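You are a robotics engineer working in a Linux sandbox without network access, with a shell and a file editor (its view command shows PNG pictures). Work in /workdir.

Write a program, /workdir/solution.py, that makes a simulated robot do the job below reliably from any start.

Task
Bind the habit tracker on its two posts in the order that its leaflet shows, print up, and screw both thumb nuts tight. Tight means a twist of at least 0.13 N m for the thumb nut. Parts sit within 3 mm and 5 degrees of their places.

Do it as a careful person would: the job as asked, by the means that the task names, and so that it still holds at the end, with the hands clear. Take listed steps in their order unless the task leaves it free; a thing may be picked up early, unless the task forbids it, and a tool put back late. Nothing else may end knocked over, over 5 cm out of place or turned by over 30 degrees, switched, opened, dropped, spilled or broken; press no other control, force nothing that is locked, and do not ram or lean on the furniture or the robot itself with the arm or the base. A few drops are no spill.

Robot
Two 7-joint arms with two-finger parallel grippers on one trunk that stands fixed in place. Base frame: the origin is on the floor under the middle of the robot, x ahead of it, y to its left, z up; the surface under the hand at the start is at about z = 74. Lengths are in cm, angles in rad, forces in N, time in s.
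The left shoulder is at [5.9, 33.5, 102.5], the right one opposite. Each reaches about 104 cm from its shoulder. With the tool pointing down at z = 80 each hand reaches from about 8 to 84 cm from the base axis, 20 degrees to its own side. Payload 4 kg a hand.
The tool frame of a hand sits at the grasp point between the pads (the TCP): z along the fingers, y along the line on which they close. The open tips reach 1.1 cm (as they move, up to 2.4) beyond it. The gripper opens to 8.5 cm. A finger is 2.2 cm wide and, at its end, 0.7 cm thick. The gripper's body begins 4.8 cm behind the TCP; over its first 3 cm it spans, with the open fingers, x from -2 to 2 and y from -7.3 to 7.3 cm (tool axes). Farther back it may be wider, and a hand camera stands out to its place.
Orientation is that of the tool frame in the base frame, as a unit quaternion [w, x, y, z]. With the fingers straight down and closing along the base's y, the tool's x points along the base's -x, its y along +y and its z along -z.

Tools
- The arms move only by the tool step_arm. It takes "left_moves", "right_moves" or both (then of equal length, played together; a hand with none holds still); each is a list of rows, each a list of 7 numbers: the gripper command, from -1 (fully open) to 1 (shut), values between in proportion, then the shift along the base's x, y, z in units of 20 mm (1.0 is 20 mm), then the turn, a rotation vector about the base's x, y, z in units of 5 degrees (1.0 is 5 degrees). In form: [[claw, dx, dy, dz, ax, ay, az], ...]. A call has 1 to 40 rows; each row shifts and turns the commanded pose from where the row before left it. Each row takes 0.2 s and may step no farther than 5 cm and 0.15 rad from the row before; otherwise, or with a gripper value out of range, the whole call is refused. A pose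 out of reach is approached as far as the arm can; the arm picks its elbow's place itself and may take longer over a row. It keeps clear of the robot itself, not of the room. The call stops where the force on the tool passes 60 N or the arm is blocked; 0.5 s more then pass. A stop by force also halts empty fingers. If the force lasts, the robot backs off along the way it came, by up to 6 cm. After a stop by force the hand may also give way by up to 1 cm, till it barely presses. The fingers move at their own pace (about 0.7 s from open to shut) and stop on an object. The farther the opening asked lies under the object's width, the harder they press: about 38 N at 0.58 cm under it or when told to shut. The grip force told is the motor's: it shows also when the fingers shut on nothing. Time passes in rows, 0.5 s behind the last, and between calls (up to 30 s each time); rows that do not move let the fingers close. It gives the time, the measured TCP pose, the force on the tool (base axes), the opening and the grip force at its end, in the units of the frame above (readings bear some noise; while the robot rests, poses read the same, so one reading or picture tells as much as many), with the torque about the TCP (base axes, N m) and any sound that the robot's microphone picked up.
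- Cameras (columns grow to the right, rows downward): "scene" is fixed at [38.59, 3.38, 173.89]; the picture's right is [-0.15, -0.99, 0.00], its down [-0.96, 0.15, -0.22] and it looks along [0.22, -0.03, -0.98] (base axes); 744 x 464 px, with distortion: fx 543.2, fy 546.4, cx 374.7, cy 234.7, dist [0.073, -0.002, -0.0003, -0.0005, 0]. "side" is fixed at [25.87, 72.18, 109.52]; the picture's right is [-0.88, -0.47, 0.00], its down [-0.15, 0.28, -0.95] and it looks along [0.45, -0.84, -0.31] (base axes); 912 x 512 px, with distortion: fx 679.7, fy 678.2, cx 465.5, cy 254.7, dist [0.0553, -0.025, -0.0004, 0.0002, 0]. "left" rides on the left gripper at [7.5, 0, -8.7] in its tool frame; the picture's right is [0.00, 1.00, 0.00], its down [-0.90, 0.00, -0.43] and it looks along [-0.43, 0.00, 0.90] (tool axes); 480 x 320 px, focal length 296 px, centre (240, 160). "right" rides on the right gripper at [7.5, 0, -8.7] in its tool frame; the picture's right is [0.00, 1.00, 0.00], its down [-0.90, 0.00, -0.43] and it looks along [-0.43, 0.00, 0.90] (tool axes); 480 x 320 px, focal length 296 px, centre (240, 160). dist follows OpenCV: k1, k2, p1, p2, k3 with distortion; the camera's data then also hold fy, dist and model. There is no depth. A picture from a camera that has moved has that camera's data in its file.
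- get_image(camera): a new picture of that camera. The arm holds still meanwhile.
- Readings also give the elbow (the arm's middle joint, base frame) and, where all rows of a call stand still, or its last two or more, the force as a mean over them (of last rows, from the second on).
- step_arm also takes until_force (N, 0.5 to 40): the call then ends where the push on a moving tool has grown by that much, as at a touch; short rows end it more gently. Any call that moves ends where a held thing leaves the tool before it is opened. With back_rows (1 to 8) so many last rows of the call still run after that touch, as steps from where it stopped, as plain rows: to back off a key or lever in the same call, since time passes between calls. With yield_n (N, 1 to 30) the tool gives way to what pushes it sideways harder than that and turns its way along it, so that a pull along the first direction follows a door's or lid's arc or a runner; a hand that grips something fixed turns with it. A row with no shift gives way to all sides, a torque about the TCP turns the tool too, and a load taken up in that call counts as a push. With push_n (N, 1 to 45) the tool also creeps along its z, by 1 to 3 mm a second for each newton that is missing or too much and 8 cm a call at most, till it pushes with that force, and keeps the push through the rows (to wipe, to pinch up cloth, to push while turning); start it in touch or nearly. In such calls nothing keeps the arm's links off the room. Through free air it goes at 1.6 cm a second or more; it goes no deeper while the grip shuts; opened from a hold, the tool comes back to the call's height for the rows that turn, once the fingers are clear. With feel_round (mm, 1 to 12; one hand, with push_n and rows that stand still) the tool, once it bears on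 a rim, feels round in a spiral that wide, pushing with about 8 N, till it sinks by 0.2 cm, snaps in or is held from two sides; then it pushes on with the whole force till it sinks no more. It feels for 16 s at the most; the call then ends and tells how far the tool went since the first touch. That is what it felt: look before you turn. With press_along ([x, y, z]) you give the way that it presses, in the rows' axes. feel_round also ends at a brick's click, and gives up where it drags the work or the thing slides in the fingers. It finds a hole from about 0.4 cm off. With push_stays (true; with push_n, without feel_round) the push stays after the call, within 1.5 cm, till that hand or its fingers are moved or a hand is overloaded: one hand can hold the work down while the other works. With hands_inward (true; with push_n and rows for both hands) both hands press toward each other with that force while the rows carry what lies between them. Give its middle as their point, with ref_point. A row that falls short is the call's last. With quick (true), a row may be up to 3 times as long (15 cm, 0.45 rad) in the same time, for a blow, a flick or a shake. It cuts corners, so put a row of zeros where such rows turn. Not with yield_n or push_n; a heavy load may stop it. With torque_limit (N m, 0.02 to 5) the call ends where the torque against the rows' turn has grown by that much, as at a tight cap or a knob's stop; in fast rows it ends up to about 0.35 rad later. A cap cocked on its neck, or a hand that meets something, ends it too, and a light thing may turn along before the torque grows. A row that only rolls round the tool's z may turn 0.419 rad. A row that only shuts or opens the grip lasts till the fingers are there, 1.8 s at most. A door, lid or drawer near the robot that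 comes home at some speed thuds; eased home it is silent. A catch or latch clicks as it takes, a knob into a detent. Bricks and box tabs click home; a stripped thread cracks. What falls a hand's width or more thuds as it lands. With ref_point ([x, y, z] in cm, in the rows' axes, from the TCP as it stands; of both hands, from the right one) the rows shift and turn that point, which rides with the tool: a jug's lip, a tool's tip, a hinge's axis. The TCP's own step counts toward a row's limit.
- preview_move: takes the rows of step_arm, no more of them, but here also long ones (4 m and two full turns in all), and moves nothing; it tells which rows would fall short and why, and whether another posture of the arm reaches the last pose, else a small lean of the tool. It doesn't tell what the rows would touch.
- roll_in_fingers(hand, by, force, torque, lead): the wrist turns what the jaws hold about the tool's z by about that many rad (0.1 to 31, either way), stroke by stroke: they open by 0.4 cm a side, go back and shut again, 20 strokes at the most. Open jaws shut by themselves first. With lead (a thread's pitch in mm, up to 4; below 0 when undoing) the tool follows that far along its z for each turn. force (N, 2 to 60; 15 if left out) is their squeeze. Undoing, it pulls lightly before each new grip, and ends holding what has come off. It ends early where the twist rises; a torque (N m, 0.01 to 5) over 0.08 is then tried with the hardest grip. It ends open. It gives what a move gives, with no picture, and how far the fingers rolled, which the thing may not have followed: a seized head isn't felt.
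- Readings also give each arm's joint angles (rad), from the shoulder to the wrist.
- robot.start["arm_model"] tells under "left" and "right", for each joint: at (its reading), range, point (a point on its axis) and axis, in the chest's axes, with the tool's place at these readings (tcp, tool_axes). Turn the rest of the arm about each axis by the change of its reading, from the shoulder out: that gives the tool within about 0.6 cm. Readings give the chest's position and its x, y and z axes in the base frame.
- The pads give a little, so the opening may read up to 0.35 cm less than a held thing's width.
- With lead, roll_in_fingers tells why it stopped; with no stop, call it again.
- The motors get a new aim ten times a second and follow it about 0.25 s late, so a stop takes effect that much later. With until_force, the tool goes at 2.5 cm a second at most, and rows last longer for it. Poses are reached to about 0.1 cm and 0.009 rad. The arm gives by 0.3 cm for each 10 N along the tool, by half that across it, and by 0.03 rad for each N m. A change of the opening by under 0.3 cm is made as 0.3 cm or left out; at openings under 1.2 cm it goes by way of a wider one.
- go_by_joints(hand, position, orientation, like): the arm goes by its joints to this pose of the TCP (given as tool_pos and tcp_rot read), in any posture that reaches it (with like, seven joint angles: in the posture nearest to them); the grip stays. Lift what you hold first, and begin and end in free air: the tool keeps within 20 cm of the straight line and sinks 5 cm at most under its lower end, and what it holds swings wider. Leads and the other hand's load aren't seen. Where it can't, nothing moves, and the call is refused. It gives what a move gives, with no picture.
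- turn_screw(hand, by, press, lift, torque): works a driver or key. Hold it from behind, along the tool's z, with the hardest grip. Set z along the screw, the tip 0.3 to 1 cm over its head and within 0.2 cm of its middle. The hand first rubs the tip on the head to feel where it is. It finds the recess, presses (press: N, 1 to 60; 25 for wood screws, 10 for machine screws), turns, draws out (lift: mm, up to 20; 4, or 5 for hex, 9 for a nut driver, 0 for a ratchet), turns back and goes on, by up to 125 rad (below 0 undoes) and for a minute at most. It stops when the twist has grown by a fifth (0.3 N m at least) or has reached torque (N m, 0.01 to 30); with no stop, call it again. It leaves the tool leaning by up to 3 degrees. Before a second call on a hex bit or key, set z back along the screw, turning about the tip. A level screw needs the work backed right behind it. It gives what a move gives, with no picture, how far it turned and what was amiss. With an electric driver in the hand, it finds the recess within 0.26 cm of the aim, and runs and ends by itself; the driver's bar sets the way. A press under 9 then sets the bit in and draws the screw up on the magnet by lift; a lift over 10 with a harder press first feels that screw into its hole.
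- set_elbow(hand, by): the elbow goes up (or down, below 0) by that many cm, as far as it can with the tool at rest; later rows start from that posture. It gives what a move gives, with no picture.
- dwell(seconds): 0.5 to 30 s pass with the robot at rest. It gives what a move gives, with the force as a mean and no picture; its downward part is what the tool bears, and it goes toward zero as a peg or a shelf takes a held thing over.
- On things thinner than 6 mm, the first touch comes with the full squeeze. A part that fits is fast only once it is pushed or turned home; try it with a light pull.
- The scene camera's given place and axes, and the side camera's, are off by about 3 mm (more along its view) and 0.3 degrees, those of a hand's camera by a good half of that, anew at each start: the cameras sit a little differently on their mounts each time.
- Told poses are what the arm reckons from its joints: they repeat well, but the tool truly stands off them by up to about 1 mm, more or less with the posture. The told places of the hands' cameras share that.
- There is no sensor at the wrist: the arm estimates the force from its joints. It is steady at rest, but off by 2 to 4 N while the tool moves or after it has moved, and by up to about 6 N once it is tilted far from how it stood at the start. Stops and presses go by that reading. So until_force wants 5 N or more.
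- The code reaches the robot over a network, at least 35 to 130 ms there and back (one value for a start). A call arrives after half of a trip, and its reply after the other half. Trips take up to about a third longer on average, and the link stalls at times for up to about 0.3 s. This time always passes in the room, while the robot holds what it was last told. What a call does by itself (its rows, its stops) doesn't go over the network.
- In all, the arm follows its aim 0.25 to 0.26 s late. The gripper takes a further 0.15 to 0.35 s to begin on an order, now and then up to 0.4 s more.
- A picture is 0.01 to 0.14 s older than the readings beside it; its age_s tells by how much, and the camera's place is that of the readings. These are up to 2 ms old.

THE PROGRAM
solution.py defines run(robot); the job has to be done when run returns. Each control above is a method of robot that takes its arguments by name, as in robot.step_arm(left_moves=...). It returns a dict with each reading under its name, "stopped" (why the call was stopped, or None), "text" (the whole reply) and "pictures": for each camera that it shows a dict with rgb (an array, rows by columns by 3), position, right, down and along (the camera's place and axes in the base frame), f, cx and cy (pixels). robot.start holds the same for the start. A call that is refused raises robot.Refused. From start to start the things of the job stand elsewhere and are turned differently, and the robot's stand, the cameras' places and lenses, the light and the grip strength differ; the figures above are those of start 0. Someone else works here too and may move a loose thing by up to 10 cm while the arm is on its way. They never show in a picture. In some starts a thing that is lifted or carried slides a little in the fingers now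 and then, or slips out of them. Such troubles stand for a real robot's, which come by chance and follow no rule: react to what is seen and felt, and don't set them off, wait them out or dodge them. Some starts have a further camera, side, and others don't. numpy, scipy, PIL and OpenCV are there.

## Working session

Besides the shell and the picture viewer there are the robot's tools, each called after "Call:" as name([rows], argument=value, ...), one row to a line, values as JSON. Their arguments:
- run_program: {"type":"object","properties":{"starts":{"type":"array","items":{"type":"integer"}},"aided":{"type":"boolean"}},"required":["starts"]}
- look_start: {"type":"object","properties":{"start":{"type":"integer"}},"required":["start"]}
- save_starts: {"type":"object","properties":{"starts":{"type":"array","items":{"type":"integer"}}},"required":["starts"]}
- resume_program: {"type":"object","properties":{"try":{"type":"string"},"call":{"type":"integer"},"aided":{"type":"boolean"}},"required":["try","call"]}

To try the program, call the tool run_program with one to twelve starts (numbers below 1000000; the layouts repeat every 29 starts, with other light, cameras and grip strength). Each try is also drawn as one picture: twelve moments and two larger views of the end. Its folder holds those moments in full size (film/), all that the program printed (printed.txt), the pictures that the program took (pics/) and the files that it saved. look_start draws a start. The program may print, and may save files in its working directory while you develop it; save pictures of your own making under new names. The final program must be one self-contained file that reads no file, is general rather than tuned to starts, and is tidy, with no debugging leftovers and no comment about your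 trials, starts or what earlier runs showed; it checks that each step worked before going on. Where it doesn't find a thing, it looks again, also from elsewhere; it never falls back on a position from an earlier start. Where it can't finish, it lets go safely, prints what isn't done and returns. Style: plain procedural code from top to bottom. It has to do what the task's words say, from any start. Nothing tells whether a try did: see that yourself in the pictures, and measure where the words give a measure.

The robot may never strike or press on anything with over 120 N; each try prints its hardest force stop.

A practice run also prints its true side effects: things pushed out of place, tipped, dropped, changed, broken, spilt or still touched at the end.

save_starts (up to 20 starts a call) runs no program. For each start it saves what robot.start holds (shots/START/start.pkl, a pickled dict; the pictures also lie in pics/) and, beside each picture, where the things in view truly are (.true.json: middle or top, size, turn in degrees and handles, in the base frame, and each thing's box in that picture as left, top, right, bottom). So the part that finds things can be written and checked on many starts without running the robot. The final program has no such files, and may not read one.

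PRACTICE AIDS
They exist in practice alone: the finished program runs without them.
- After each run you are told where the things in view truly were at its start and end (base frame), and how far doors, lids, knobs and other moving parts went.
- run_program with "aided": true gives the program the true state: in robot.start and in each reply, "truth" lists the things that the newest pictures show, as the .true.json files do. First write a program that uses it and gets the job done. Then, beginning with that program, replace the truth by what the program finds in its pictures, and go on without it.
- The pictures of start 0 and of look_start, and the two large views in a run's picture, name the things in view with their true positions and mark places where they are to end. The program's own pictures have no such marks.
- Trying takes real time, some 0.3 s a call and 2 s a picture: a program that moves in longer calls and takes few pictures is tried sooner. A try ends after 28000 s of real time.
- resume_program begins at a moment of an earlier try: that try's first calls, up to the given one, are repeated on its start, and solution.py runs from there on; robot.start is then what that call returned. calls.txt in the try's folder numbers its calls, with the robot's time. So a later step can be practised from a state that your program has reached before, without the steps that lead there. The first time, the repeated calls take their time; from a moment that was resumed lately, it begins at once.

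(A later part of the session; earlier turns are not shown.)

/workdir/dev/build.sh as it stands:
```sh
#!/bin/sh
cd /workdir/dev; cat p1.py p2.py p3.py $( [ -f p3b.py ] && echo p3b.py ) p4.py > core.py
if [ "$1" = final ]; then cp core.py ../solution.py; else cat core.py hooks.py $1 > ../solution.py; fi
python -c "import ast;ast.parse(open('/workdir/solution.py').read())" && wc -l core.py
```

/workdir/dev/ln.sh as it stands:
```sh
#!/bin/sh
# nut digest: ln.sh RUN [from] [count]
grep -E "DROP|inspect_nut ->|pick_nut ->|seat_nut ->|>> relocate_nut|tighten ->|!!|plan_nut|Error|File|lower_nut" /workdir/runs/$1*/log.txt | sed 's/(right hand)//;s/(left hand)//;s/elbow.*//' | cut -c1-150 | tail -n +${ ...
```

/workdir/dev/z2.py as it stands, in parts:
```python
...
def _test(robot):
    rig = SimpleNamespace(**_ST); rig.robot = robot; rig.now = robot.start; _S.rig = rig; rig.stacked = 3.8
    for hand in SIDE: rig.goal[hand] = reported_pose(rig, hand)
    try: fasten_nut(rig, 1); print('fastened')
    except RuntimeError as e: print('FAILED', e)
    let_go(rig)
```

```bash
cd /workdir/dev; sed -i 's/    try: fasten_nut(rig, 1)/    rig.seen[NUT] = shift(71.6, -5.4, 75.3)\n    try: fasten_nut(rig, 1)/' z2.py; ./build.sh z2.py; tail -8 ../solution.py | cut -c1-150
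```

```text
1675 core.py
def _test(robot):
    rig = SimpleNamespace(**_ST); rig.robot = robot; rig.now = robot.start; _S.rig = rig; rig.stacked = 3.8
    for hand in SIDE: rig.goal[hand] = reported_pose(rig, hand)
    rig.seen[NUT] = shift(71.6, -5.4, 75.3)
    try: fasten_nut(rig, 1); print('fastened')
    except RuntimeError as e: print('FAILED', e)
    let_go(rig)
```

Call:
resume_program(try="044_start4001", call=375, aided=true)

```text
start 4001: the program ran to its end; ended at 1035 s after 89 calls; force stops 0; side effects: none; picture: runs/047_start4001/film.png
truly, at the start (base frame, cm): blue page block middle [67.8, 18.6, 75.9], turned -90.0 degrees; blue tab card middle [59.0, -23.8, 75.7], turned -90.0 degrees; orange page block middle [50.2, 18.6, 75.9], turned -90.0 degrees; orange tab card middle [76.6, -23.8, 75.7], turned -90.0 degrees; yellow page block middle [76.6, 18.6, 75.9], turned -90.0 degrees; yellow tab card middle [50.2, -23.8, 75.7], turned -90.0 degrees; green page block middle [59.0, 18.6, 75.9], turned -90.0 degrees; green tab card middle [67.8, -23.8, 75.7], turned -90.0 degrees; starry front cover middle [50.9, -2.4, 75.7], turned -90.0 degrees; spine bar middle [58.4, -2.4, 75.7], turned -90.0 degrees; thumb nut middle [75.8, -3.6, 75.4], turned 143.0 degrees; thumb nut middle [78.9, 5.7, 75.4], turned -126.0 degrees; binding project board middle [63.4, -2.4, 74.8], turned -90.0 degrees; tracker back cover middle [67.9, -2.4, 77.3], turned -90.0 degrees
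truly, at the end (base frame, cm): blue page block middle [67.9, -2.3, 75.4], turned -90.0 degrees; blue tab card middle [67.9, -2.7, 75.8], turned -91.0 degrees; orange page block middle [67.9, -2.4, 76.2], turned -91.0 degrees; orange tab card middle [68.0, -2.7, 76.6], turned -91.0 degrees; yellow page block middle [67.9, -2.4, 77.0], turned -90.0 degrees; yellow tab card middle [67.8, -2.7, 77.4], turned -91.0 degrees; green page block middle [67.8, -2.4, 77.8], turned -91.0 degrees; green tab card middle [67.9, -2.9, 78.2], turned -91.0 degrees; starry front cover middle [67.8, -2.3, 78.4], turned -90.0 degrees; spine bar middle [70.0, -2.4, 78.7], turned -90.0 degrees; thumb nut middle [69.9, 2.6, 79.5], turned 104.0 degrees; thumb nut middle [69.9, -7.4, 79.5], turned 175.0 degrees; tracker back cover middle [67.9, -2.4, 77.3], turned -90.0 degrees; binding project board middle [63.4, -2.4, 74.8], turned -90.0 degrees; binding leaflet middle [96.4, -0.8, 87.3], turned -98.0 degrees
fastened
```

```bash
cd /workdir/dev; ./ln.sh 047 1 40; cp core.py core_v5.py
```

```text
 735.6 c4    inspect_nut -> [_ (71.59 -5.46 75.32 h0.0 t0.0)]
 735.6 c4    plan_nut 1 _ -> [right (71.20 -5.46 77.67 h-0.0 t15.0) (-0.38 -0.00 2.35 h0.0 t15.0)]
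 742.3 c8 !! move right to (71.17 -5.42 79.17 h-0.0 t15.0) at (71.30 -5.43 81.19 h0.0 t15.2) row 8 : TOUCH [1.0, -1.8, -2.8] gap 2.85 
 742.3 c8    pick_nut -> False
 750.2 c15    inspect_nut -> [_ (71.62 -5.43 75.32 h0.0 t0.0)]
 750.2 c15    plan_nut 1 _ -> [right (71.24 -5.43 77.68 h-0.0 t15.0) (-0.38 -0.00 2.35 h0.0 t15.0)]
 757.6 c19 !! move right to (71.20 -5.41 79.18 h-0.0 t15.0) at (71.38 -5.40 81.00 h0.1 t15.4) row 9 : TOUCH [3.3, -1.1, -1.5] gap 2.82 
 757.6 c19    pick_nut -> False
 764.9 c26    inspect_nut -> [_ (71.60 -5.45 75.34 h0.0 t0.0)]
 764.9 c26 >> relocate_nut _ (71.60 -5.45 75.34 h0.0 t0.0) [(71.20 -5.46 77.67 h-0.0 t15.0) (71.24 -5.43 77.68 h-0.0 t15.0)]
 779.2 c35    pick_nut -> True
 787.9 c40 !! move right to (59.73 -15.20 74.09 h30.0 t0.0) at (59.78 -15.19 77.66 h29.8 t0.1) row 10 : TOUCH [-1.4, -1.1, 0.1] gap 1.82 
 796.7 c48    inspect_nut -> [_ (59.22 -15.51 75.40 h0.0 t0.0)]
 796.7 c48    plan_nut 1 _ -> [right (58.95 -15.78 77.75 h45.0 t15.0) (-0.38 -0.00 2.35 h0.0 t15.0)]
 808.4 c55    pick_nut -> True
 817.5 c61 !! move right to (69.26 -0.28 80.81 h0.0 t15.0) at (69.27 -0.30 81.82 h0.0 t15.2) row 15 : TOUCH [0.1, -1.4, 2.1] gap 1.76 
 826.8 c67 !! move right to (69.24 2.73 81.72 h0.0 t15.2) at (69.30 2.76 82.43 h0.0 t15.2) row 24 : TOUCH [2.4, -0.3, -1.2] gap 1.76 
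 826.8 c67    lower_nut right (69.24 2.73 82.94 h0.0 t15.2) -> 0.51
 826.8 c67    seat_nut -> [[69.65, 2.72, 79.96] False]
1034.7 c89    tighten -> True
```

```bash
cd /workdir/dev; ./build.sh z1.py
```

```text
1675 core.py
```

Call:
resume_program(try="043_start4010", call=274, aided=true)

```text
start 4010: the program ran to its end; ended at 1115 s after 219 calls; force stops 0; side effects: none; picture: runs/048_start4010/film.png
truly, at the start (base frame, cm): blue page block middle [62.8, 13.6, 75.9], turned -90.0 degrees; blue tab card middle [54.0, -28.8, 75.7], turned -90.0 degrees; orange page block middle [45.2, 13.6, 75.9], turned -90.0 degrees; orange tab card middle [71.6, -28.8, 75.7], turned -90.0 degrees; yellow page block middle [71.6, 13.6, 75.9], turned -90.0 degrees; yellow tab card middle [45.2, -28.8, 75.7], turned -90.0 degrees; green page block middle [54.0, 13.6, 75.9], turned -90.0 degrees; green tab card middle [62.8, -28.8, 75.7], turned -90.0 degrees; starry front cover middle [45.9, -7.4, 75.7], turned -90.0 degrees; spine bar middle [53.4, -7.4, 75.7], turned -90.0 degrees; thumb nut middle [73.4, 3.2, 75.4], turned 161.0 degrees; thumb nut middle [75.1, -5.7, 75.4], turned -77.0 degrees; binding project board middle [58.4, -7.4, 74.8], turned -90.0 degrees; tracker back cover middle [62.9, -7.4, 77.3], turned -90.0 degrees; binding leaflet middle [90.0, -0.1, 87.3], turned -86.0 degrees
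truly, at the end (base frame, cm): blue page block middle [62.9, -7.4, 75.4], turned -90.0 degrees; blue tab card middle [62.9, -7.7, 75.8], turned -91.0 degrees; orange page block middle [62.9, -7.5, 76.2], turned -90.0 degrees; orange tab card middle [62.8, -7.8, 76.6], turned -91.0 degrees; yellow page block middle [62.9, -7.5, 77.0], turned -90.0 degrees; yellow tab card middle [62.9, -7.8, 77.4], turned -92.0 degrees; green page block middle [62.9, -7.4, 77.8], turned -91.0 degrees; green tab card middle [62.8, -7.7, 78.2], turned -91.0 degrees; starry front cover middle [62.9, -7.3, 78.4], turned -91.0 degrees; spine bar middle [64.9, -7.4, 78.7], turned -90.0 degrees; thumb nut middle [64.9, -2.4, 79.5], turned 153.0 degrees; thumb nut middle [64.9, -12.4, 79.5], turned 141.0 degrees; binding project board middle [58.4, -7.4, 74.8], turned -90.0 degrees; tracker back cover middle [62.9, -7.4, 77.3], turned -90.0 degrees
fastened 0
fastened 1
```

Call:
resume_program(try="043_start4012", call=250, aided=true)

```text
start 4012: the program ran to its end; ended at 1347 s after 406 calls; force stops 0; side effects: none; picture: runs/049_start4012/film.png
truly, at the start (base frame, cm): blue page block middle [67.8, 18.6, 75.9], turned -90.0 degrees; blue tab card middle [59.0, -23.8, 75.7], turned -90.0 degrees; orange page block middle [50.2, 18.6, 75.9], turned -90.0 degrees; orange tab card middle [76.6, -23.8, 75.7], turned -90.0 degrees; yellow page block middle [76.6, 18.6, 75.9], turned -90.0 degrees; yellow tab card middle [50.2, -23.8, 75.7], turned -90.0 degrees; green page block middle [59.0, 18.6, 75.9], turned -90.0 degrees; green tab card middle [67.8, -23.8, 75.7], turned -90.0 degrees; starry front cover middle [50.9, -2.4, 75.7], turned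 -90.0 degrees; spine bar middle [58.4, -2.4, 75.7], turned -90.0 degrees; thumb nut middle [67.5, 8.4, 75.4], turned 119.0 degrees; thumb nut middle [75.7, -10.3, 75.4], turned 40.0 degrees; binding project board middle [63.4, -2.4, 74.8], turned -90.0 degrees; tracker back cover middle [67.9, -2.4, 77.3], turned -90.0 degrees
truly, at the end (base frame, cm): blue page block middle [68.0, -2.5, 75.4], turned -90.0 degrees; blue tab card middle [67.8, -2.7, 75.8], turned -90.0 degrees; orange page block middle [67.8, -2.3, 76.2], turned -90.0 degrees; orange tab card middle [67.9, -2.8, 76.6], turned -91.0 degrees; yellow page block middle [67.8, -2.4, 77.0], turned -91.0 degrees; yellow tab card middle [67.8, -2.7, 77.4], turned -90.0 degrees; green page block middle [67.8, -2.4, 77.8], turned -90.0 degrees; green tab card middle [67.9, -2.7, 78.2], turned -91.0 degrees; starry front cover middle [67.9, -2.3, 78.4], turned -91.0 degrees; spine bar middle [69.9, -2.3, 78.7], turned -91.0 degrees; thumb nut middle [69.9, 2.6, 79.5], turned 136.0 degrees; thumb nut middle [69.9, -7.4, 79.5], turned -44.0 degrees; binding project board middle [63.4, -2.4, 74.8], turned -90.0 degrees; tracker back cover middle [67.9, -2.4, 77.3], turned -90.0 degrees
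fastened 0
fastened 1
```

Call:
resume_program(try="043_start4014", call=278, aided=true)

```text
start 4014: the program ran to its end; ended at 1100 s after 230 calls; force stops 0; side effects: none; picture: runs/050_start4014/film.png
truly, at the start (base frame, cm): blue page block middle [67.8, 13.6, 75.9], turned -90.0 degrees; blue tab card middle [59.0, -28.8, 75.7], turned -90.0 degrees; orange page block middle [50.2, 13.6, 75.9], turned -90.0 degrees; orange tab card middle [76.6, -28.8, 75.7], turned -90.0 degrees; yellow page block middle [76.6, 13.6, 75.9], turned -90.0 degrees; yellow tab card middle [50.2, -28.8, 75.7], turned -90.0 degrees; green page block middle [59.0, 13.6, 75.9], turned -90.0 degrees; green tab card middle [67.8, -28.8, 75.7], turned -90.0 degrees; starry front cover middle [50.9, -7.4, 75.7], turned -90.0 degrees; spine bar middle [58.4, -7.4, 75.7], turned -90.0 degrees; thumb nut middle [75.2, 3.2, 75.4], turned -95.0 degrees; thumb nut middle [74.6, -16.2, 75.4], turned -17.0 degrees; binding project board middle [63.4, -7.4, 74.8], turned -90.0 degrees; tracker back cover middle [67.9, -7.4, 77.3], turned -90.0 degrees
truly, at the end (base frame, cm): blue page block middle [67.9, -7.2, 75.4], turned -90.0 degrees; blue tab card middle [67.8, -7.7, 75.8], turned -90.0 degrees; orange page block middle [67.8, -7.2, 76.2], turned -90.0 degrees; orange tab card middle [67.8, -7.8, 76.6], turned -89.0 degrees; yellow page block middle [67.8, -7.3, 77.0], turned -90.0 degrees; yellow tab card middle [67.9, -7.7, 77.4], turned -90.0 degrees; green page block middle [67.8, -7.4, 77.8], turned -90.0 degrees; green tab card middle [67.9, -7.9, 78.2], turned -90.0 degrees; starry front cover middle [67.9, -7.4, 78.4], turned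 -90.0 degrees; spine bar middle [69.8, -7.4, 78.7], turned -90.0 degrees; thumb nut middle [69.9, -2.3, 79.5], turned -53.0 degrees; thumb nut middle [69.9, -12.3, 79.5], turned -139.0 degrees; binding project board middle [63.4, -7.4, 74.8], turned -90.0 degrees; tracker back cover middle [67.9, -7.4, 77.3], turned -90.0 degrees
fastened 0
fastened 1
```

```bash
cd /workdir/dev; ./ln.sh 049 1 200 | grep -v "TOUCH\|plan_nut\|!! move" | cut -c1-110
```

```text
 363.2 c7    inspect_nut -> [_ (75.79 -10.27 75.15 h0.0 t0.0)]
 373.7 c13    pick_nut -> False
 380.6 c18    inspect_nut -> [None None]
 391.2 c25    inspect_nut -> [_ (69.45 -13.54 75.24 h0.0 t0.0)]
 401.9 c33    pick_nut -> True
 403.1 c35    DROP 8 12
 405.9 c35    seat_nut -> [None False]
 429.6 c50    tighten -> False
 430.7 c52    inspect_nut -> [None None]
 440.8 c59    inspect_nut -> [_ (66.11 -8.87 78.86 h0.0 t0.0)]
 451.8 c66    pick_nut -> True
 452.6 c68    DROP 2 6
 454.1 c68    seat_nut -> [None False]
 477.9 c83    tighten -> False
 478.9 c85    inspect_nut -> [None None]
 489.1 c92    inspect_nut -> [_ (65.66 -8.17 78.88 h0.0 t0.0)]
 501.7 c99    pick_nut -> True
 519.7 c111    lower_nut right (69.62 -7.38 82.61 h0.1 t15.1) -> 0.45
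 519.7 c111    seat_nut -> [[70.04, -7.39, 79.9] False]
 723.5 c131    tighten -> True
 748.9 c147    inspect_nut -> [_ (67.44 8.29 75.38 h0.0 t0.0)]
 759.6 c154    pick_nut -> True
 760.7 c156    DROP 3 10
 762.7 c156    seat_nut -> [None False]
 786.0 c171    tighten -> False
 794.6 c174    inspect_nut -> [None None]
 817.2 c186    inspect_nut -> [_ (68.15 8.65 75.47 h-69.4 t87.6)]
 817.2 c186 >> relocate_nut _ (68.15 8.65 75.47 h-69.4 t87.6) [(67.34 8.66 77.73 h-75.0 t15.0)]
 833.4 c195    pick_nut -> True
 854.4 c208    inspect_nut -> [_ (59.42 10.84 75.11 h0.0 t0.0)]
 866.4 c215    pick_nut -> True
 866.4 c216    DROP 3 3
 868.6 c216    seat_nut -> [None False]
 892.0 c231    tighten -> False
 900.5 c234    inspect_nut -> [None None]
 921.5 c247    inspect_nut -> [_ (59.48 10.83 75.44 h0.0 t0.0)]
 934.3 c254    pick_nut -> True
 952.5 c266    lower_nut left (69.70 2.53 83.03 h0.0 t15.1) -> 1.11
 954.5 c267    seat_nut -> [None True]
 984.7 c284    inspect_nut -> [_ (59.28 10.84 75.16 h0.0 t0.0)]
 984.7 c284 >> relocate_nut _ (59.28 10.84 75.16 h0.0 t0.0) [(67.34 8.66 77.73 h-75.0 t15.0) (68.69 9.66 77.44
1000.5 c296    pick_nut -> True
1023.9 c309    inspect_nut -> [_ (53.98 10.47 75.39 h56.7 t85.5)]
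1023.9 c309 >> relocate_nut _ (53.98 10.47 75.39 h56.7 t85.5) [(67.34 8.66 77.73 h-75.0 t15.0) (68.69 9.66 77.
1039.4 c319    pick_nut -> False
1049.4 c326    inspect_nut -> [_ (54.75 10.57 75.39 h-146.5 t89.5)]
1049.4 c326 >> relocate_nut _ (54.75 10.57 75.39 h-146.5 t89.5) [(67.34 8.66 77.73 h-75.0 t15.0) (68.69 9.66 7
1063.2 c336    pick_nut -> False
1071.2 c343    inspect_nut -> [_ (54.72 11.09 75.57 h68.6 t88.8)]
1071.2 c343 >> relocate_nut _ (54.72 11.09 75.57 h68.6 t88.8) [(67.34 8.66 77.73 h-75.0 t15.0) (68.69 9.66 77.
1085.4 c352    pick_nut -> True
1107.3 c365    inspect_nut -> [_ (59.38 10.61 75.37 h0.0 t0.0)]
1120.8 c372    pick_nut -> True
1138.4 c384    lower_nut left (69.64 2.59 82.79 h0.0 t15.2) -> 0.53
1138.4 c384    seat_nut -> [[70.01, 2.58, 79.95] False]
1341.3 c405    tighten -> True
```

```bash
cd /workdir/dev; ./build.sh final; cmp core.py ../solution.py && cmp core.py core_v5.py && echo same; cd ..; grep -n "open(\|pickle\|truth\|print(\|sleep\|import " solution.py; grep -n "#" solution.py; awk 'length>120' solution.py | wc -l; grep -h "torque asked" runs/043_start4016/log.txt | cut -c1-330; md5sum solution.py; python -c "print([ (s, s%29) for s in range(5005,5017)])"
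```

```text
1675 core.py
same
7:from types import SimpleNamespace
9:import cv2
10:import numpy as np
11:from scipy.optimize import least_squares, linear_sum_assignment
12:from scipy.spatial.transform import Rotation
1667:        print("The habit tracker is bound and both thumb nuts are tight.")
1669:        print(f"Stopped: {trouble}. Not done: {', '.join(to_do)}.")
1675:        print(f"The hands could not be drawn back: {trouble}.")
43:# ---------------------------------------------------------------- geometry
117:# ---------------------------------------------------------------- pictures
227:# ---------------------------------------------------------------- fitting models to pictures
344:# ---------------------------------------------------------------- the sheets
458:# ---------------------------------------------------------------- posts and nuts
581:# ---------------------------------------------------------------- the leaflet
582:# Its frame lies in the middle of its lower edge, with x up the sheet and y to the reader's left.
640:# ---------------------------------------------------------------- moving the arms
843:# ---------------------------------------------------------------- looking
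901:# ---------------------------------------------------------------- getting to know the workplace
1001:# ---------------------------------------------------------------- stacking the sheets
1298:# ---------------------------------------------------------------- the thumb nuts
1640:# ---------------------------------------------------------------- the job
0
 558.7 c292    roll_in_fingers {'hand': 'right', 'by': 31, 'force': 20, 'torque': 0.2, 'lead': 1.0} the twist at the wrist rose to the torque asked for 5.358 4 [69.88, -7.46, 81.52] [-0.2, 0.7, 0.0]
 813.8 c345    roll_in_fingers {'hand': 'left', 'by': 31, 'force': 20, 'torque': 0.2, 'lead': 1.0} the twist at the wrist rose to the torque asked for 5.079 4 [69.91, 2.56, 81.42] [-1.7, 0.7, -1.0]
f2afa7cf7a28d93d49900f9b196505a9  solution.py
[(5005, 17), (5006, 18), (5007, 19), (5008, 20), (5009, 21), (5010, 22), (5011, 23), (5012, 24), (5013, 25), (5014, 26), (5015, 27), (5016, 28)]
```

Call:
run_program(starts=[5003,5004,5005,5006,5007,5008], aided=false)

```text
start 5003: the program ran to its end; ended at 863 s after 354 calls; force stops 0; side effects: none; picture: runs/051_start5003/film.png
truly, at the start (base frame, cm): blue page block middle [67.8, 18.6, 75.9], turned -90.0 degrees; blue tab card middle [59.0, -23.8, 75.7], turned -90.0 degrees; orange page block middle [50.2, 18.6, 75.9], turned -90.0 degrees; orange tab card middle [76.6, -23.8, 75.7], turned -90.0 degrees; yellow page block middle [76.6, 18.6, 75.9], turned -90.0 degrees; yellow tab card middle [50.2, -23.8, 75.7], turned -90.0 degrees; green page block middle [59.0, 18.6, 75.9], turned -90.0 degrees; green tab card middle [67.8, -23.8, 75.7], turned -90.0 degrees; starry front cover middle [50.9, -2.4, 75.7], turned -90.0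 degrees; spine bar middle [58.4, -2.4, 75.7], turned -90.0 degrees; thumb nut middle [74.2, 0.5, 75.4], turned -39.0 degrees; thumb nut middle [76.9, -6.4, 75.4], turned -90.0 degrees; binding project board middle [63.4, -2.4, 74.8], turned -90.0 degrees; tracker back cover middle [67.9, -2.4, 77.3], turned -90.0 degrees
truly, at the end (base frame, cm): blue page block middle [68.0, -2.4, 75.4], turned -90.0 degrees; blue tab card middle [67.9, -2.7, 75.8], turned -90.0 degrees; orange page block middle [67.9, -2.5, 76.2], turned -90.0 degrees; orange tab card middle [67.9, -2.7, 76.6], turned -90.0 degrees; yellow page block middle [68.0, -2.4, 77.0], turned -90.0 degrees; yellow tab card middle [67.9, -2.8, 77.4], turned -90.0 degrees; green page block middle [67.9, -2.4, 77.8], turned -90.0 degrees; green tab card middle [67.9, -2.8, 78.2], turned -90.0 degrees; starry front cover middle [67.9, -2.4, 78.4], turned -90.0 degrees; spine bar middle [69.9, -2.3, 78.7], turned -90.0 degrees; thumb nut middle [69.9, 2.6, 79.5], turned -45.0 degrees; thumb nut middle [69.9, -7.4, 79.5], turned -124.0 degrees; binding project board middle [63.4, -2.4, 74.8], turned -90.0 degrees; tracker back cover middle [67.9, -2.4, 77.3], turned -90.0 degrees
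The habit tracker is bound and both thumb nuts are tight.

start 5004: the program ran to its end; ended at 886 s after 356 calls; force stops 0; side effects: none; picture: runs/051_start5004/film.png
truly, at the start (base frame, cm): blue page block middle [67.8, 13.6, 75.9], turned -90.0 degrees; blue tab card middle [59.0, -28.8, 75.7], turned -90.0 degrees; orange page block middle [50.2, 13.6, 75.9], turned -90.0 degrees; orange tab card middle [76.6, -28.8, 75.7], turned -90.0 degrees; yellow page block middle [76.6, 13.6, 75.9], turned -90.0 degrees; yellow tab card middle [50.2, -28.8, 75.7], turned -90.0 degrees; green page block middle [59.0, 13.6, 75.9], turned -90.0 degrees; green tab card middle [67.8, -28.8, 75.7], turned -90.0 degrees; starry front cover middle [50.9, -7.4, 75.7], turned -90.0 degrees; spine bar middle [58.4, -7.4, 75.7], turned -90.0 degrees; thumb nut middle [62.5, -4.0, 75.4], turned -68.0 degrees; thumb nut middle [85.7, -36.6, 74.6], turned -105.0 degrees; binding project board middle [63.4, -7.4, 74.8], turned -90.0 degrees; tracker back cover middle [67.9, -7.4, 77.3], turned -90.0 degrees
truly, at the end (base frame, cm): blue page block middle [67.9, -7.4, 75.4], turned -90.0 degrees; blue tab card middle [67.9, -7.7, 75.8], turned -89.0 degrees; orange page block middle [67.8, -7.3, 76.2], turned -90.0 degrees; orange tab card middle [67.9, -7.8, 76.6], turned -90.0 degrees; yellow page block middle [67.9, -7.4, 77.0], turned -90.0 degrees; yellow tab card middle [67.9, -7.7, 77.4], turned -90.0 degrees; green page block middle [67.9, -7.3, 77.8], turned -90.0 degrees; green tab card middle [67.9, -7.7, 78.2], turned -90.0 degrees; starry front cover middle [67.9, -7.3, 78.4], turned -90.0 degrees; spine bar middle [69.8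, -7.3, 78.7], turned -90.0 degrees; thumb nut middle [69.9, -12.3, 79.5], turned -72.0 degrees; thumb nut middle [69.9, -2.3, 79.5], turned -84.0 degrees; binding project board middle [63.4, -7.4, 74.8], turned -90.0 degrees; tracker back cover middle [67.9, -7.3, 77.3], turned -90.0 degrees
The habit tracker is bound and both thumb nuts are tight.

start 5005: the program ran to its end; ended at 872 s after 353 calls; force stops 0; side effects: none; picture: runs/051_start5005/film.png
truly, at the start (base frame, cm): blue page block middle [67.8, 18.6, 75.9], turned -90.0 degrees; blue tab card middle [59.0, -23.8, 75.7], turned -90.0 degrees; orange page block middle [50.2, 18.6, 75.9], turned -90.0 degrees; orange tab card middle [76.6, -23.8, 75.7], turned -90.0 degrees; yellow page block middle [76.6, 18.6, 75.9], turned -90.0 degrees; yellow tab card middle [50.2, -23.8, 75.7], turned -90.0 degrees; green page block middle [59.0, 18.6, 75.9], turned -90.0 degrees; green tab card middle [67.8, -23.8, 75.7], turned -90.0 degrees; starry front cover middle [50.9, -2.4, 75.7], turned -90.0 degrees; spine bar middle [58.4, -2.4, 75.7], turned -90.0 degrees; thumb nut middle [60.2, 8.2, 75.4], turned 131.0 degrees; thumb nut middle [79.9, 2.5, 75.4], turned -3.0 degrees; binding project board middle [63.4, -2.4, 74.8], turned -90.0 degrees; tracker back cover middle [67.9, -2.4, 77.3], turned -90.0 degrees
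truly, at the end (base frame, cm): blue page block middle [67.9, -2.5, 75.4], turned -91.0 degrees; blue tab card middle [67.9, -2.8, 75.8], turned -91.0 degrees; orange page block middle [67.9, -2.4, 76.2], turned -91.0 degrees; orange tab card middle [68.0, -2.8, 76.6], turned -90.0 degrees; yellow page block middle [67.8, -2.4, 77.0], turned -91.0 degrees; yellow tab card middle [67.8, -2.7, 77.4], turned -91.0 degrees; green page block middle [68.0, -2.4, 77.8], turned -91.0 degrees; green tab card middle [67.8, -2.8, 78.2], turned -90.0 degrees; starry front cover middle [67.8, -2.3, 78.4], turned -90.0 degrees; spine bar middle [69.8, -2.5, 78.7], turned -91.0 degrees; thumb nut middle [69.9, -7.4, 79.5], turned 157.0 degrees; thumb nut middle [69.9, 2.6, 79.5], turned 22.0 degrees; binding project board middle [63.4, -2.4, 74.8], turned -90.0 degrees; tracker back cover middle [67.9, -2.4, 77.3], turned -90.0 degrees
The habit tracker is bound and both thumb nuts are tight.

start 5006: the program ran to its end; ended at 895 s after 356 calls; force stops 0; side effects: none; picture: runs/051_start5006/film.png
truly, at the start (base frame, cm): blue page block middle [62.8, 18.6, 75.9], turned -90.0 degrees; blue tab card middle [54.0, -23.8, 75.7], turned -90.0 degrees; orange page block middle [45.2, 18.6, 75.9], turned -90.0 degrees; orange tab card middle [71.6, -23.8, 75.7], turned -90.0 degrees; yellow page block middle [71.6, 18.6, 75.9], turned -90.0 degrees; yellow tab card middle [45.2, -23.8, 75.7], turned -90.0 degrees; green page block middle [54.0, 18.6, 75.9], turned -90.0 degrees; green tab card middle [62.8, -23.8, 75.7], turned -90.0 degrees; starry front cover middle [45.9, -2.4, 75.7], turned -90.0 degrees; spine bar middle [53.4, -2.4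, 75.7], turned -90.0 degrees; thumb nut middle [59.6, 8.8, 75.4], turned -152.0 degrees; thumb nut middle [74.7, -10.1, 75.4], turned -47.0 degrees; binding project board middle [58.4, -2.4, 74.8], turned -90.0 degrees; tracker back cover middle [62.9, -2.4, 77.3], turned -90.0 degrees
truly, at the end (base frame, cm): blue page block middle [62.9, -2.5, 75.4], turned -90.0 degrees; blue tab card middle [62.9, -2.8, 75.8], turned -90.0 degrees; orange page block middle [62.9, -2.5, 76.2], turned -90.0 degrees; orange tab card middle [62.9, -2.8, 76.6], turned -91.0 degrees; yellow page block middle [62.8, -2.5, 77.0], turned -90.0 degrees; yellow tab card middle [62.9, -2.8, 77.4], turned -90.0 degrees; green page block middle [62.9, -2.5, 77.8], turned -90.0 degrees; green tab card middle [62.9, -2.8, 78.2], turned -91.0 degrees; starry front cover middle [62.9, -2.3, 78.4], turned -91.0 degrees; spine bar middle [64.8, -2.4, 78.7], turned -91.0 degrees; thumb nut middle [64.8, -7.4, 79.5], turned -126.0 degrees; thumb nut middle [64.9, 2.6, 79.5], turned -75.0 degrees; binding project board middle [58.4, -2.4, 74.8], turned -90.0 degrees; tracker back cover middle [62.9, -2.4, 77.3], turned -90.0 degrees
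The habit tracker is bound and both thumb nuts are tight.

start 5007: the program ran to its end; ended at 877 s after 355 calls; force stops 0; side effects: none; picture: runs/051_start5007/film.png
truly, at the start (base frame, cm): blue page block middle [67.8, 13.6, 75.9], turned -90.0 degrees; blue tab card middle [59.0, -28.8, 75.7], turned -90.0 degrees; orange page block middle [50.2, 13.6, 75.9], turned -90.0 degrees; orange tab card middle [76.6, -28.8, 75.7], turned -90.0 degrees; yellow page block middle [76.6, 13.6, 75.9], turned -90.0 degrees; yellow tab card middle [50.2, -28.8, 75.7], turned -90.0 degrees; green page block middle [59.0, 13.6, 75.9], turned -90.0 degrees; green tab card middle [67.8, -28.8, 75.7], turned -90.0 degrees; starry front cover middle [50.9, -7.4, 75.7], turned -90.0 degrees; spine bar middle [58.4, -7.4, 75.7], turned -90.0 degrees; thumb nut middle [71.2, 3.7, 75.4], turned -161.0 degrees; thumb nut middle [78.9, 3.6, 75.4], turned 50.0 degrees; binding project board middle [63.4, -7.4, 74.8], turned -90.0 degrees; tracker back cover middle [67.9, -7.4, 77.3], turned -90.0 degrees
truly, at the end (base frame, cm): blue page block middle [67.9, -7.4, 75.4], turned -91.0 degrees; blue tab card middle [67.8, -7.8, 75.8], turned -91.0 degrees; orange page block middle [67.9, -7.4, 76.2], turned -91.0 degrees; orange tab card middle [67.9, -7.8, 76.6], turned -91.0 degrees; yellow page block middle [67.9, -7.4, 77.0], turned -91.0 degrees; yellow tab card middle [67.9, -7.8, 77.4], turned -91.0 degrees; green page block middle [67.9, -7.4, 77.8], turned -91.0 degrees; green tab card middle [67.9, -7.7, 78.2], turned -91.0 degrees; starry front cover middle [67.9, -7.3, 78.4], turned -91.0 degrees; spine bar middle [70.0, -7.3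, 78.7], turned -91.0 degrees; thumb nut middle [69.9, -12.3, 79.5], turned -136.0 degrees; thumb nut middle [69.9, -2.3, 79.5], turned 58.0 degrees; binding project board middle [63.4, -7.4, 74.8], turned -90.0 degrees; tracker back cover middle [67.9, -7.3, 77.3], turned -90.0 degrees
The habit tracker is bound and both thumb nuts are tight.

start 5008: the program ran to its end; ended at 861 s after 352 calls; force stops 0; side effects: none; picture: runs/051_start5008/film.png
truly, at the start (base frame, cm): blue page block middle [62.8, 13.6, 75.9], turned -90.0 degrees; blue tab card middle [54.0, -28.8, 75.7], turned -90.0 degrees; orange page block middle [45.2, 13.6, 75.9], turned -90.0 degrees; orange tab card middle [71.6, -28.8, 75.7], turned -90.0 degrees; yellow page block middle [71.6, 13.6, 75.9], turned -90.0 degrees; yellow tab card middle [45.2, -28.8, 75.7], turned -90.0 degrees; green page block middle [54.0, 13.6, 75.9], turned -90.0 degrees; green tab card middle [62.8, -28.8, 75.7], turned -90.0 degrees; starry front cover middle [45.9, -7.4, 75.7], turned -90.0 degrees; spine bar middle [53.4, -7.4, 75.7], turned -90.0 degrees; thumb nut middle [58.9, 3.7, 75.4], turned 58.0 degrees; thumb nut middle [70.4, -17.2, 75.4], turned -42.0 degrees; binding project board middle [58.4, -7.4, 74.8], turned -90.0 degrees; tracker back cover middle [62.9, -7.4, 77.3], turned -90.0 degrees; painting cloth middle [81.1, 40.7, 76.0], its own corners [[79.3, 40.4, 74.1], [75.2, 32.6, 74.7], [85.6, 37.7, 74.1], [90.5, 51.3, 75.8]], 29% lying open
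truly, at the end (base frame, cm): blue page block middle [63.0, -7.5, 75.4], turned -90.0 degrees; blue tab card middle [62.9, -7.9, 75.8], turned -90.0 degrees; orange page block middle [63.0, -7.5, 76.2], turned -90.0 degrees; orange tab card middle [62.9, -7.8, 76.6], turned -90.0 degrees; yellow page block middle [62.9, -7.5, 77.0], turned -90.0 degrees; yellow tab card middle [62.9, -7.9, 77.4], turned -90.0 degrees; green page block middle [62.9, -7.5, 77.8], turned -91.0 degrees; green tab card middle [62.9, -7.8, 78.2], turned -91.0 degrees; starry front cover middle [62.9, -7.3, 78.4], turned -91.0 degrees; spine bar middle [64.9, -7.3, 78.7], turned -91.0 degrees; thumb nut middle [64.9, -2.4, 79.5], turned 80.0 degrees; thumb nut middle [64.9, -12.4, 79.5], turned -77.0 degrees; binding project board middle [58.4, -7.4, 74.8], turned -90.0 degrees; tracker back cover middle [62.9, -7.4, 77.3], turned -90.0 degrees
The habit tracker is bound and both thumb nuts are tight.
```

```bash
cd /workdir; md5sum solution.py
```

```text
f2afa7cf7a28d93d49900f9b196505a9  solution.py
```

Call:
run_program(starts=[5009,5010,5011,5012,5013,5014], aided=false)

```text
start 5009: the program ran to its end; ended at 862 s after 349 calls; force stops 0; side effects: none; picture: runs/052_start5009/film.png
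truly, at the start (base frame, cm): blue page block middle [67.8, 13.6, 75.9], turned -90.0 degrees; blue tab card middle [59.0, -28.8, 75.7], turned -90.0 degrees; orange page block middle [50.2, 13.6, 75.9], turned -90.0 degrees; orange tab card middle [76.6, -28.8, 75.7], turned -90.0 degrees; yellow page block middle [76.6, 13.6, 75.9], turned -90.0 degrees; yellow tab card middle [50.2, -28.8, 75.7], turned -90.0 degrees; green page block middle [59.0, 13.6, 75.9], turned -90.0 degrees; green tab card middle [67.8, -28.8, 75.7], turned -90.0 degrees; starry front cover middle [50.9, -7.4, 75.7], turned -90.0 degrees; spine bar middle [58.4, -7.4, 75.7], turned -90.0 degrees; thumb nut middle [61.9, 0.9, 75.4], turned -71.0 degrees; thumb nut middle [73.0, -18.4, 75.4], turned -16.0 degrees; binding project board middle [63.4, -7.4, 74.8], turned -90.0 degrees; tracker back cover middle [67.9, -7.4, 77.3], turned -90.0 degrees
truly, at the end (base frame, cm): blue page block middle [67.9, -7.5, 75.4], turned -90.0 degrees; blue tab card middle [67.9, -7.8, 75.8], turned -90.0 degrees; orange page block middle [67.9, -7.4, 76.2], turned -91.0 degrees; orange tab card middle [67.9, -7.7, 76.6], turned -91.0 degrees; yellow page block middle [67.9, -7.5, 77.0], turned -90.0 degrees; yellow tab card middle [67.9, -7.8, 77.4], turned -91.0 degrees; green page block middle [67.8, -7.4, 77.8], turned -91.0 degrees; green tab card middle [67.9, -7.9, 78.2], turned -91.0 degrees; starry front cover middle [67.9, -7.4, 78.4], turned -91.0 degrees; spine bar middle [69.9, -7.4, 78.7], turned -91.0 degrees; thumb nut middle [69.9, -2.4, 79.5], turned -49.0 degrees; thumb nut middle [69.9, -12.4, 79.5], turned -5.0 degrees; binding project board middle [63.4, -7.4, 74.8], turned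 -90.0 degrees; tracker back cover middle [67.9, -7.4, 77.3], turned -90.0 degrees
The habit tracker is bound and both thumb nuts are tight.

start 5010: the program ran to its end; ended at 926 s after 375 calls; force stops 0; side effects: none; picture: runs/052_start5010/film.png
truly, at the start (base frame, cm): blue page block middle [67.8, 18.6, 75.9], turned -90.0 degrees; blue tab card middle [59.0, -23.8, 75.7], turned -90.0 degrees; orange page block middle [50.2, 18.6, 75.9], turned -90.0 degrees; orange tab card middle [76.6, -23.8, 75.7], turned -90.0 degrees; yellow page block middle [76.6, 18.6, 75.9], turned -90.0 degrees; yellow tab card middle [50.2, -23.8, 75.7], turned -90.0 degrees; green page block middle [59.0, 18.6, 75.9], turned -90.0 degrees; green tab card middle [67.8, -23.8, 75.7], turned -90.0 degrees; starry front cover middle [50.9, -2.4, 75.7], turned -90.0 degrees; spine bar middle [58.4, -2.4, 75.7], turned -90.0 degrees; thumb nut middle [76.3, 6.0, 75.4], turned -170.0 degrees; thumb nut middle [85.9, -28.1, 74.6], turned 101.0 degrees; binding project board middle [63.4, -2.4, 74.8], turned -90.0 degrees; tracker back cover middle [67.9, -2.4, 77.3], turned -90.0 degrees
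truly, at the end (base frame, cm): blue page block middle [67.9, -2.4, 75.4], turned -90.0 degrees; blue tab card middle [67.8, -2.8, 75.8], turned -91.0 degrees; orange page block middle [67.9, -2.5, 76.2], turned -90.0 degrees; orange tab card middle [67.8, -2.8, 76.6], turned -91.0 degrees; yellow page block middle [67.9, -2.4, 77.0], turned -90.0 degrees; yellow tab card middle [67.8, -2.7, 77.4], turned -91.0 degrees; green page block middle [67.9, -2.4, 77.8], turned -90.0 degrees; green tab card middle [67.9, -2.8, 78.2], turned -91.0 degrees; starry front cover middle [67.9, -2.4, 78.4], turned -91.0 degrees; spine bar middle [69.9, -2.3, 78.7], turned -91.0 degrees; thumb nut middle [69.9, -7.4, 79.5], turned -149.0 degrees; thumb nut middle [69.9, 2.6, 79.5], turned 88.0 degrees; binding project board middle [63.4, -2.4, 74.8], turned -90.0 degrees; tracker back cover middle [67.9, -2.4, 77.3], turned -90.0 degrees
The habit tracker is bound and both thumb nuts are tight.

start 5011: the program ran to its end; ended at 892 s after 370 calls; force stops 0; side effects: none; picture: runs/052_start5011/film.png
truly, at the start (base frame, cm): blue page block middle [67.8, 18.6, 75.9], turned -90.0 degrees; blue tab card middle [59.0, -23.8, 75.7], turned -90.0 degrees; orange page block middle [50.2, 18.6, 75.9], turned -90.0 degrees; orange tab card middle [76.6, -23.8, 75.7], turned -90.0 degrees; yellow page block middle [76.6, 18.6, 75.9], turned -90.0 degrees; yellow tab card middle [50.2, -23.8, 75.7], turned -90.0 degrees; green page block middle [59.0, 18.6, 75.9], turned -90.0 degrees; green tab card middle [67.8, -23.8, 75.7], turned -90.0 degrees; starry front cover middle [50.9, -2.4, 75.7], turned -90.0 degrees; spine bar middle [58.4, -2.4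, 75.7], turned -90.0 degrees; thumb nut middle [73.9, -0.9, 75.4], turned -177.0 degrees; thumb nut middle [78.5, 6.6, 75.4], turned 39.0 degrees; binding project board middle [63.4, -2.4, 74.8], turned -90.0 degrees; tracker back cover middle [67.9, -2.4, 77.3], turned -90.0 degrees
truly, at the end (base frame, cm): blue page block middle [67.9, -2.3, 75.4], turned -91.0 degrees; blue tab card middle [67.8, -2.7, 75.8], turned -91.0 degrees; orange page block middle [67.9, -2.3, 76.2], turned -91.0 degrees; orange tab card middle [67.8, -2.7, 76.6], turned -91.0 degrees; yellow page block middle [67.9, -2.4, 77.0], turned -91.0 degrees; yellow tab card middle [67.8, -2.7, 77.4], turned -91.0 degrees; green page block middle [67.9, -2.5, 77.8], turned -91.0 degrees; green tab card middle [67.9, -2.7, 78.2], turned -91.0 degrees; starry front cover middle [67.8, -2.3, 78.4], turned -91.0 degrees; spine bar middle [70.0, -2.4, 78.7], turned -91.0 degrees; thumb nut middle [69.9, -7.4, 79.5], turned 178.0 degrees; thumb nut middle [69.9, 2.6, 79.5], turned 32.0 degrees; binding project board middle [63.4, -2.4, 74.8], turned -90.0 degrees; tracker back cover middle [67.9, -2.4, 77.3], turned -90.0 degrees
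The habit tracker is bound and both thumb nuts are tight.

start 5012: the program ran to its end; ended at 871 s after 352 calls; force stops 0; side effects: none; picture: runs/052_start5012/film.png
truly, at the start (base frame, cm): blue page block middle [67.8, 18.6, 75.9], turned -90.0 degrees; blue tab card middle [59.0, -23.8, 75.7], turned -90.0 degrees; orange page block middle [50.2, 18.6, 75.9], turned -90.0 degrees; orange tab card middle [76.6, -23.8, 75.7], turned -90.0 degrees; yellow page block middle [76.6, 18.6, 75.9], turned -90.0 degrees; yellow tab card middle [50.2, -23.8, 75.7], turned -90.0 degrees; green page block middle [59.0, 18.6, 75.9], turned -90.0 degrees; green tab card middle [67.8, -23.8, 75.7], turned -90.0 degrees; starry front cover middle [50.9, -2.4, 75.7], turned -90.0 degrees; spine bar middle [58.4, -2.4, 75.7], turned -90.0 degrees; thumb nut middle [74.0, 0.4, 75.4], turned 178.0 degrees; thumb nut middle [80.1, -13.2, 75.4], turned 84.0 degrees; binding project board middle [63.4, -2.4, 74.8], turned -90.0 degrees; tracker back cover middle [67.9, -2.4, 77.3], turned -90.0 degrees
truly, at the end (base frame, cm): blue page block middle [67.9, -2.3, 75.4], turned -90.0 degrees; blue tab card middle [68.0, -2.9, 75.8], turned -90.0 degrees; orange page block middle [67.8, -2.5, 76.2], turned -91.0 degrees; orange tab card middle [67.8, -2.8, 76.6], turned -90.0 degrees; yellow page block middle [67.8, -2.4, 77.0], turned -90.0 degrees; yellow tab card middle [67.9, -2.8, 77.4], turned -90.0 degrees; green page block middle [67.9, -2.4, 77.8], turned -90.0 degrees; green tab card middle [67.9, -2.8, 78.2], turned -90.0 degrees; starry front cover middle [67.9, -2.4, 78.4], turned -91.0 degrees; spine bar middle [69.9, -2.3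, 78.7], turned -90.0 degrees; thumb nut middle [69.9, -7.4, 79.5], turned 175.0 degrees; thumb nut middle [69.9, 2.6, 79.5], turned 41.0 degrees; binding project board middle [63.4, -2.4, 74.8], turned -90.0 degrees; tracker back cover middle [67.9, -2.4, 77.3], turned -90.0 degrees
The habit tracker is bound and both thumb nuts are tight.

start 5013: the program ran to its end; ended at 1081 s after 464 calls; force stops 0; side effects: none; picture: runs/052_start5013/film.png
truly, at the start (base frame, cm): blue page block middle [67.8, 18.6, 75.9], turned -90.0 degrees; blue tab card middle [59.0, -23.8, 75.7], turned -90.0 degrees; orange page block middle [50.2, 18.6, 75.9], turned -90.0 degrees; orange tab card middle [76.6, -23.8, 75.7], turned -90.0 degrees; yellow page block middle [76.6, 18.6, 75.9], turned -90.0 degrees; yellow tab card middle [50.2, -23.8, 75.7], turned -90.0 degrees; green page block middle [59.0, 18.6, 75.9], turned -90.0 degrees; green tab card middle [67.8, -23.8, 75.7], turned -90.0 degrees; starry front cover middle [50.9, -2.4, 75.7], turned -90.0 degrees; spine bar middle [58.4, -2.4, 75.7], turned -90.0 degrees; thumb nut middle [61.9, 8.5, 75.4], turned 175.0 degrees; thumb nut middle [81.6, 6.7, 74.9], turned -92.0 degrees; binding project board middle [63.4, -2.4, 74.8], turned -90.0 degrees; tracker back cover middle [67.9, -2.4, 77.3], turned -90.0 degrees
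truly, at the end (base frame, cm): blue page block middle [67.9, -2.5, 75.4], turned -90.0 degrees; blue tab card middle [67.9, -2.8, 75.8], turned -90.0 degrees; orange page block middle [67.9, -2.4, 76.2], turned -91.0 degrees; orange tab card middle [67.9, -2.8, 76.6], turned -91.0 degrees; yellow page block middle [67.9, -2.5, 77.0], turned -91.0 degrees; yellow tab card middle [67.9, -2.8, 77.4], turned -91.0 degrees; green page block middle [67.9, -2.5, 77.8], turned -90.0 degrees; green tab card middle [68.0, -2.8, 78.2], turned -91.0 degrees; starry front cover middle [67.9, -2.3, 78.4], turned -91.0 degrees; spine bar middle [69.9, -2.4, 78.7], turned -91.0 degrees; thumb nut middle [69.9, -7.4, 79.5], turned -159.0 degrees; thumb nut middle [69.9, 2.6, 79.5], turned -89.0 degrees; binding project board middle [63.4, -2.4, 74.8], turned -90.0 degrees; tracker back cover middle [67.9, -2.4, 77.3], turned -90.0 degrees
The habit tracker is bound and both thumb nuts are tight.

start 5014: the program ran to its end; ended at 915 s after 377 calls; force stops 0; side effects: none; picture: runs/052_start5014/film.png
truly, at the start (base frame, cm): blue page block middle [57.8, 13.6, 75.9], turned -90.0 degrees; blue tab card middle [49.0, -28.8, 75.7], turned -90.0 degrees; orange page block middle [40.2, 13.6, 75.9], turned -90.0 degrees; orange tab card middle [66.6, -28.8, 75.7], turned -90.0 degrees; yellow page block middle [66.6, 13.6, 75.9], turned -90.0 degrees; yellow tab card middle [40.2, -28.8, 75.7], turned -90.0 degrees; green page block middle [49.0, 13.6, 75.9], turned -90.0 degrees; green tab card middle [57.8, -28.8, 75.7], turned -90.0 degrees; starry front cover middle [40.9, -7.4, 75.7], turned -90.0 degrees; spine bar middle [48.4, -7.4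, 75.7], turned -90.0 degrees; thumb nut middle [63.7, 1.3, 75.4], turned 38.0 degrees; thumb nut middle [73.9, 21.0, 74.6], turned -31.0 degrees; binding project board middle [53.4, -7.4, 74.8], turned -90.0 degrees; tracker back cover middle [57.9, -7.4, 77.3], turned -90.0 degrees; binding leaflet middle [85.8, -7.7, 87.3], turned -88.0 degrees; painting cloth middle [76.1, 40.7, 76.0], its own corners [[74.3, 40.4, 74.1], [70.2, 32.6, 74.7], [80.6, 37.7, 74.1], [85.5, 51.3, 75.8]], 29% lying open
truly, at the end (base frame, cm): blue page block middle [57.9, -7.3, 75.4], turned -90.0 degrees; blue tab card middle [57.8, -7.7, 75.8], turned -91.0 degrees; orange page block middle [57.8, -7.4, 76.2], turned -90.0 degrees; orange tab card middle [57.9, -7.7, 76.6], turned -91.0 degrees; yellow page block middle [57.9, -7.3, 77.0], turned -90.0 degrees; yellow tab card middle [57.8, -7.7, 77.4], turned -91.0 degrees; green page block middle [57.9, -7.4, 77.8], turned -90.0 degrees; green tab card middle [57.9, -7.7, 78.2], turned -91.0 degrees; starry front cover middle [57.9, -7.2, 78.4], turned -91.0 degrees; spine bar middle [59.9, -7.3, 78.7], turned -91.0 degrees; thumb nut middle [59.9, -12.4, 79.5], turned 0.0 degrees; thumb nut middle [59.9, -2.4, 79.5], turned -43.0 degrees; binding project board middle [53.4, -7.4, 74.8], turned -90.0 degrees; tracker back cover middle [57.9, -7.4, 77.3], turned -90.0 degrees
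The habit tracker is bound and both thumb nuts are tight.
```

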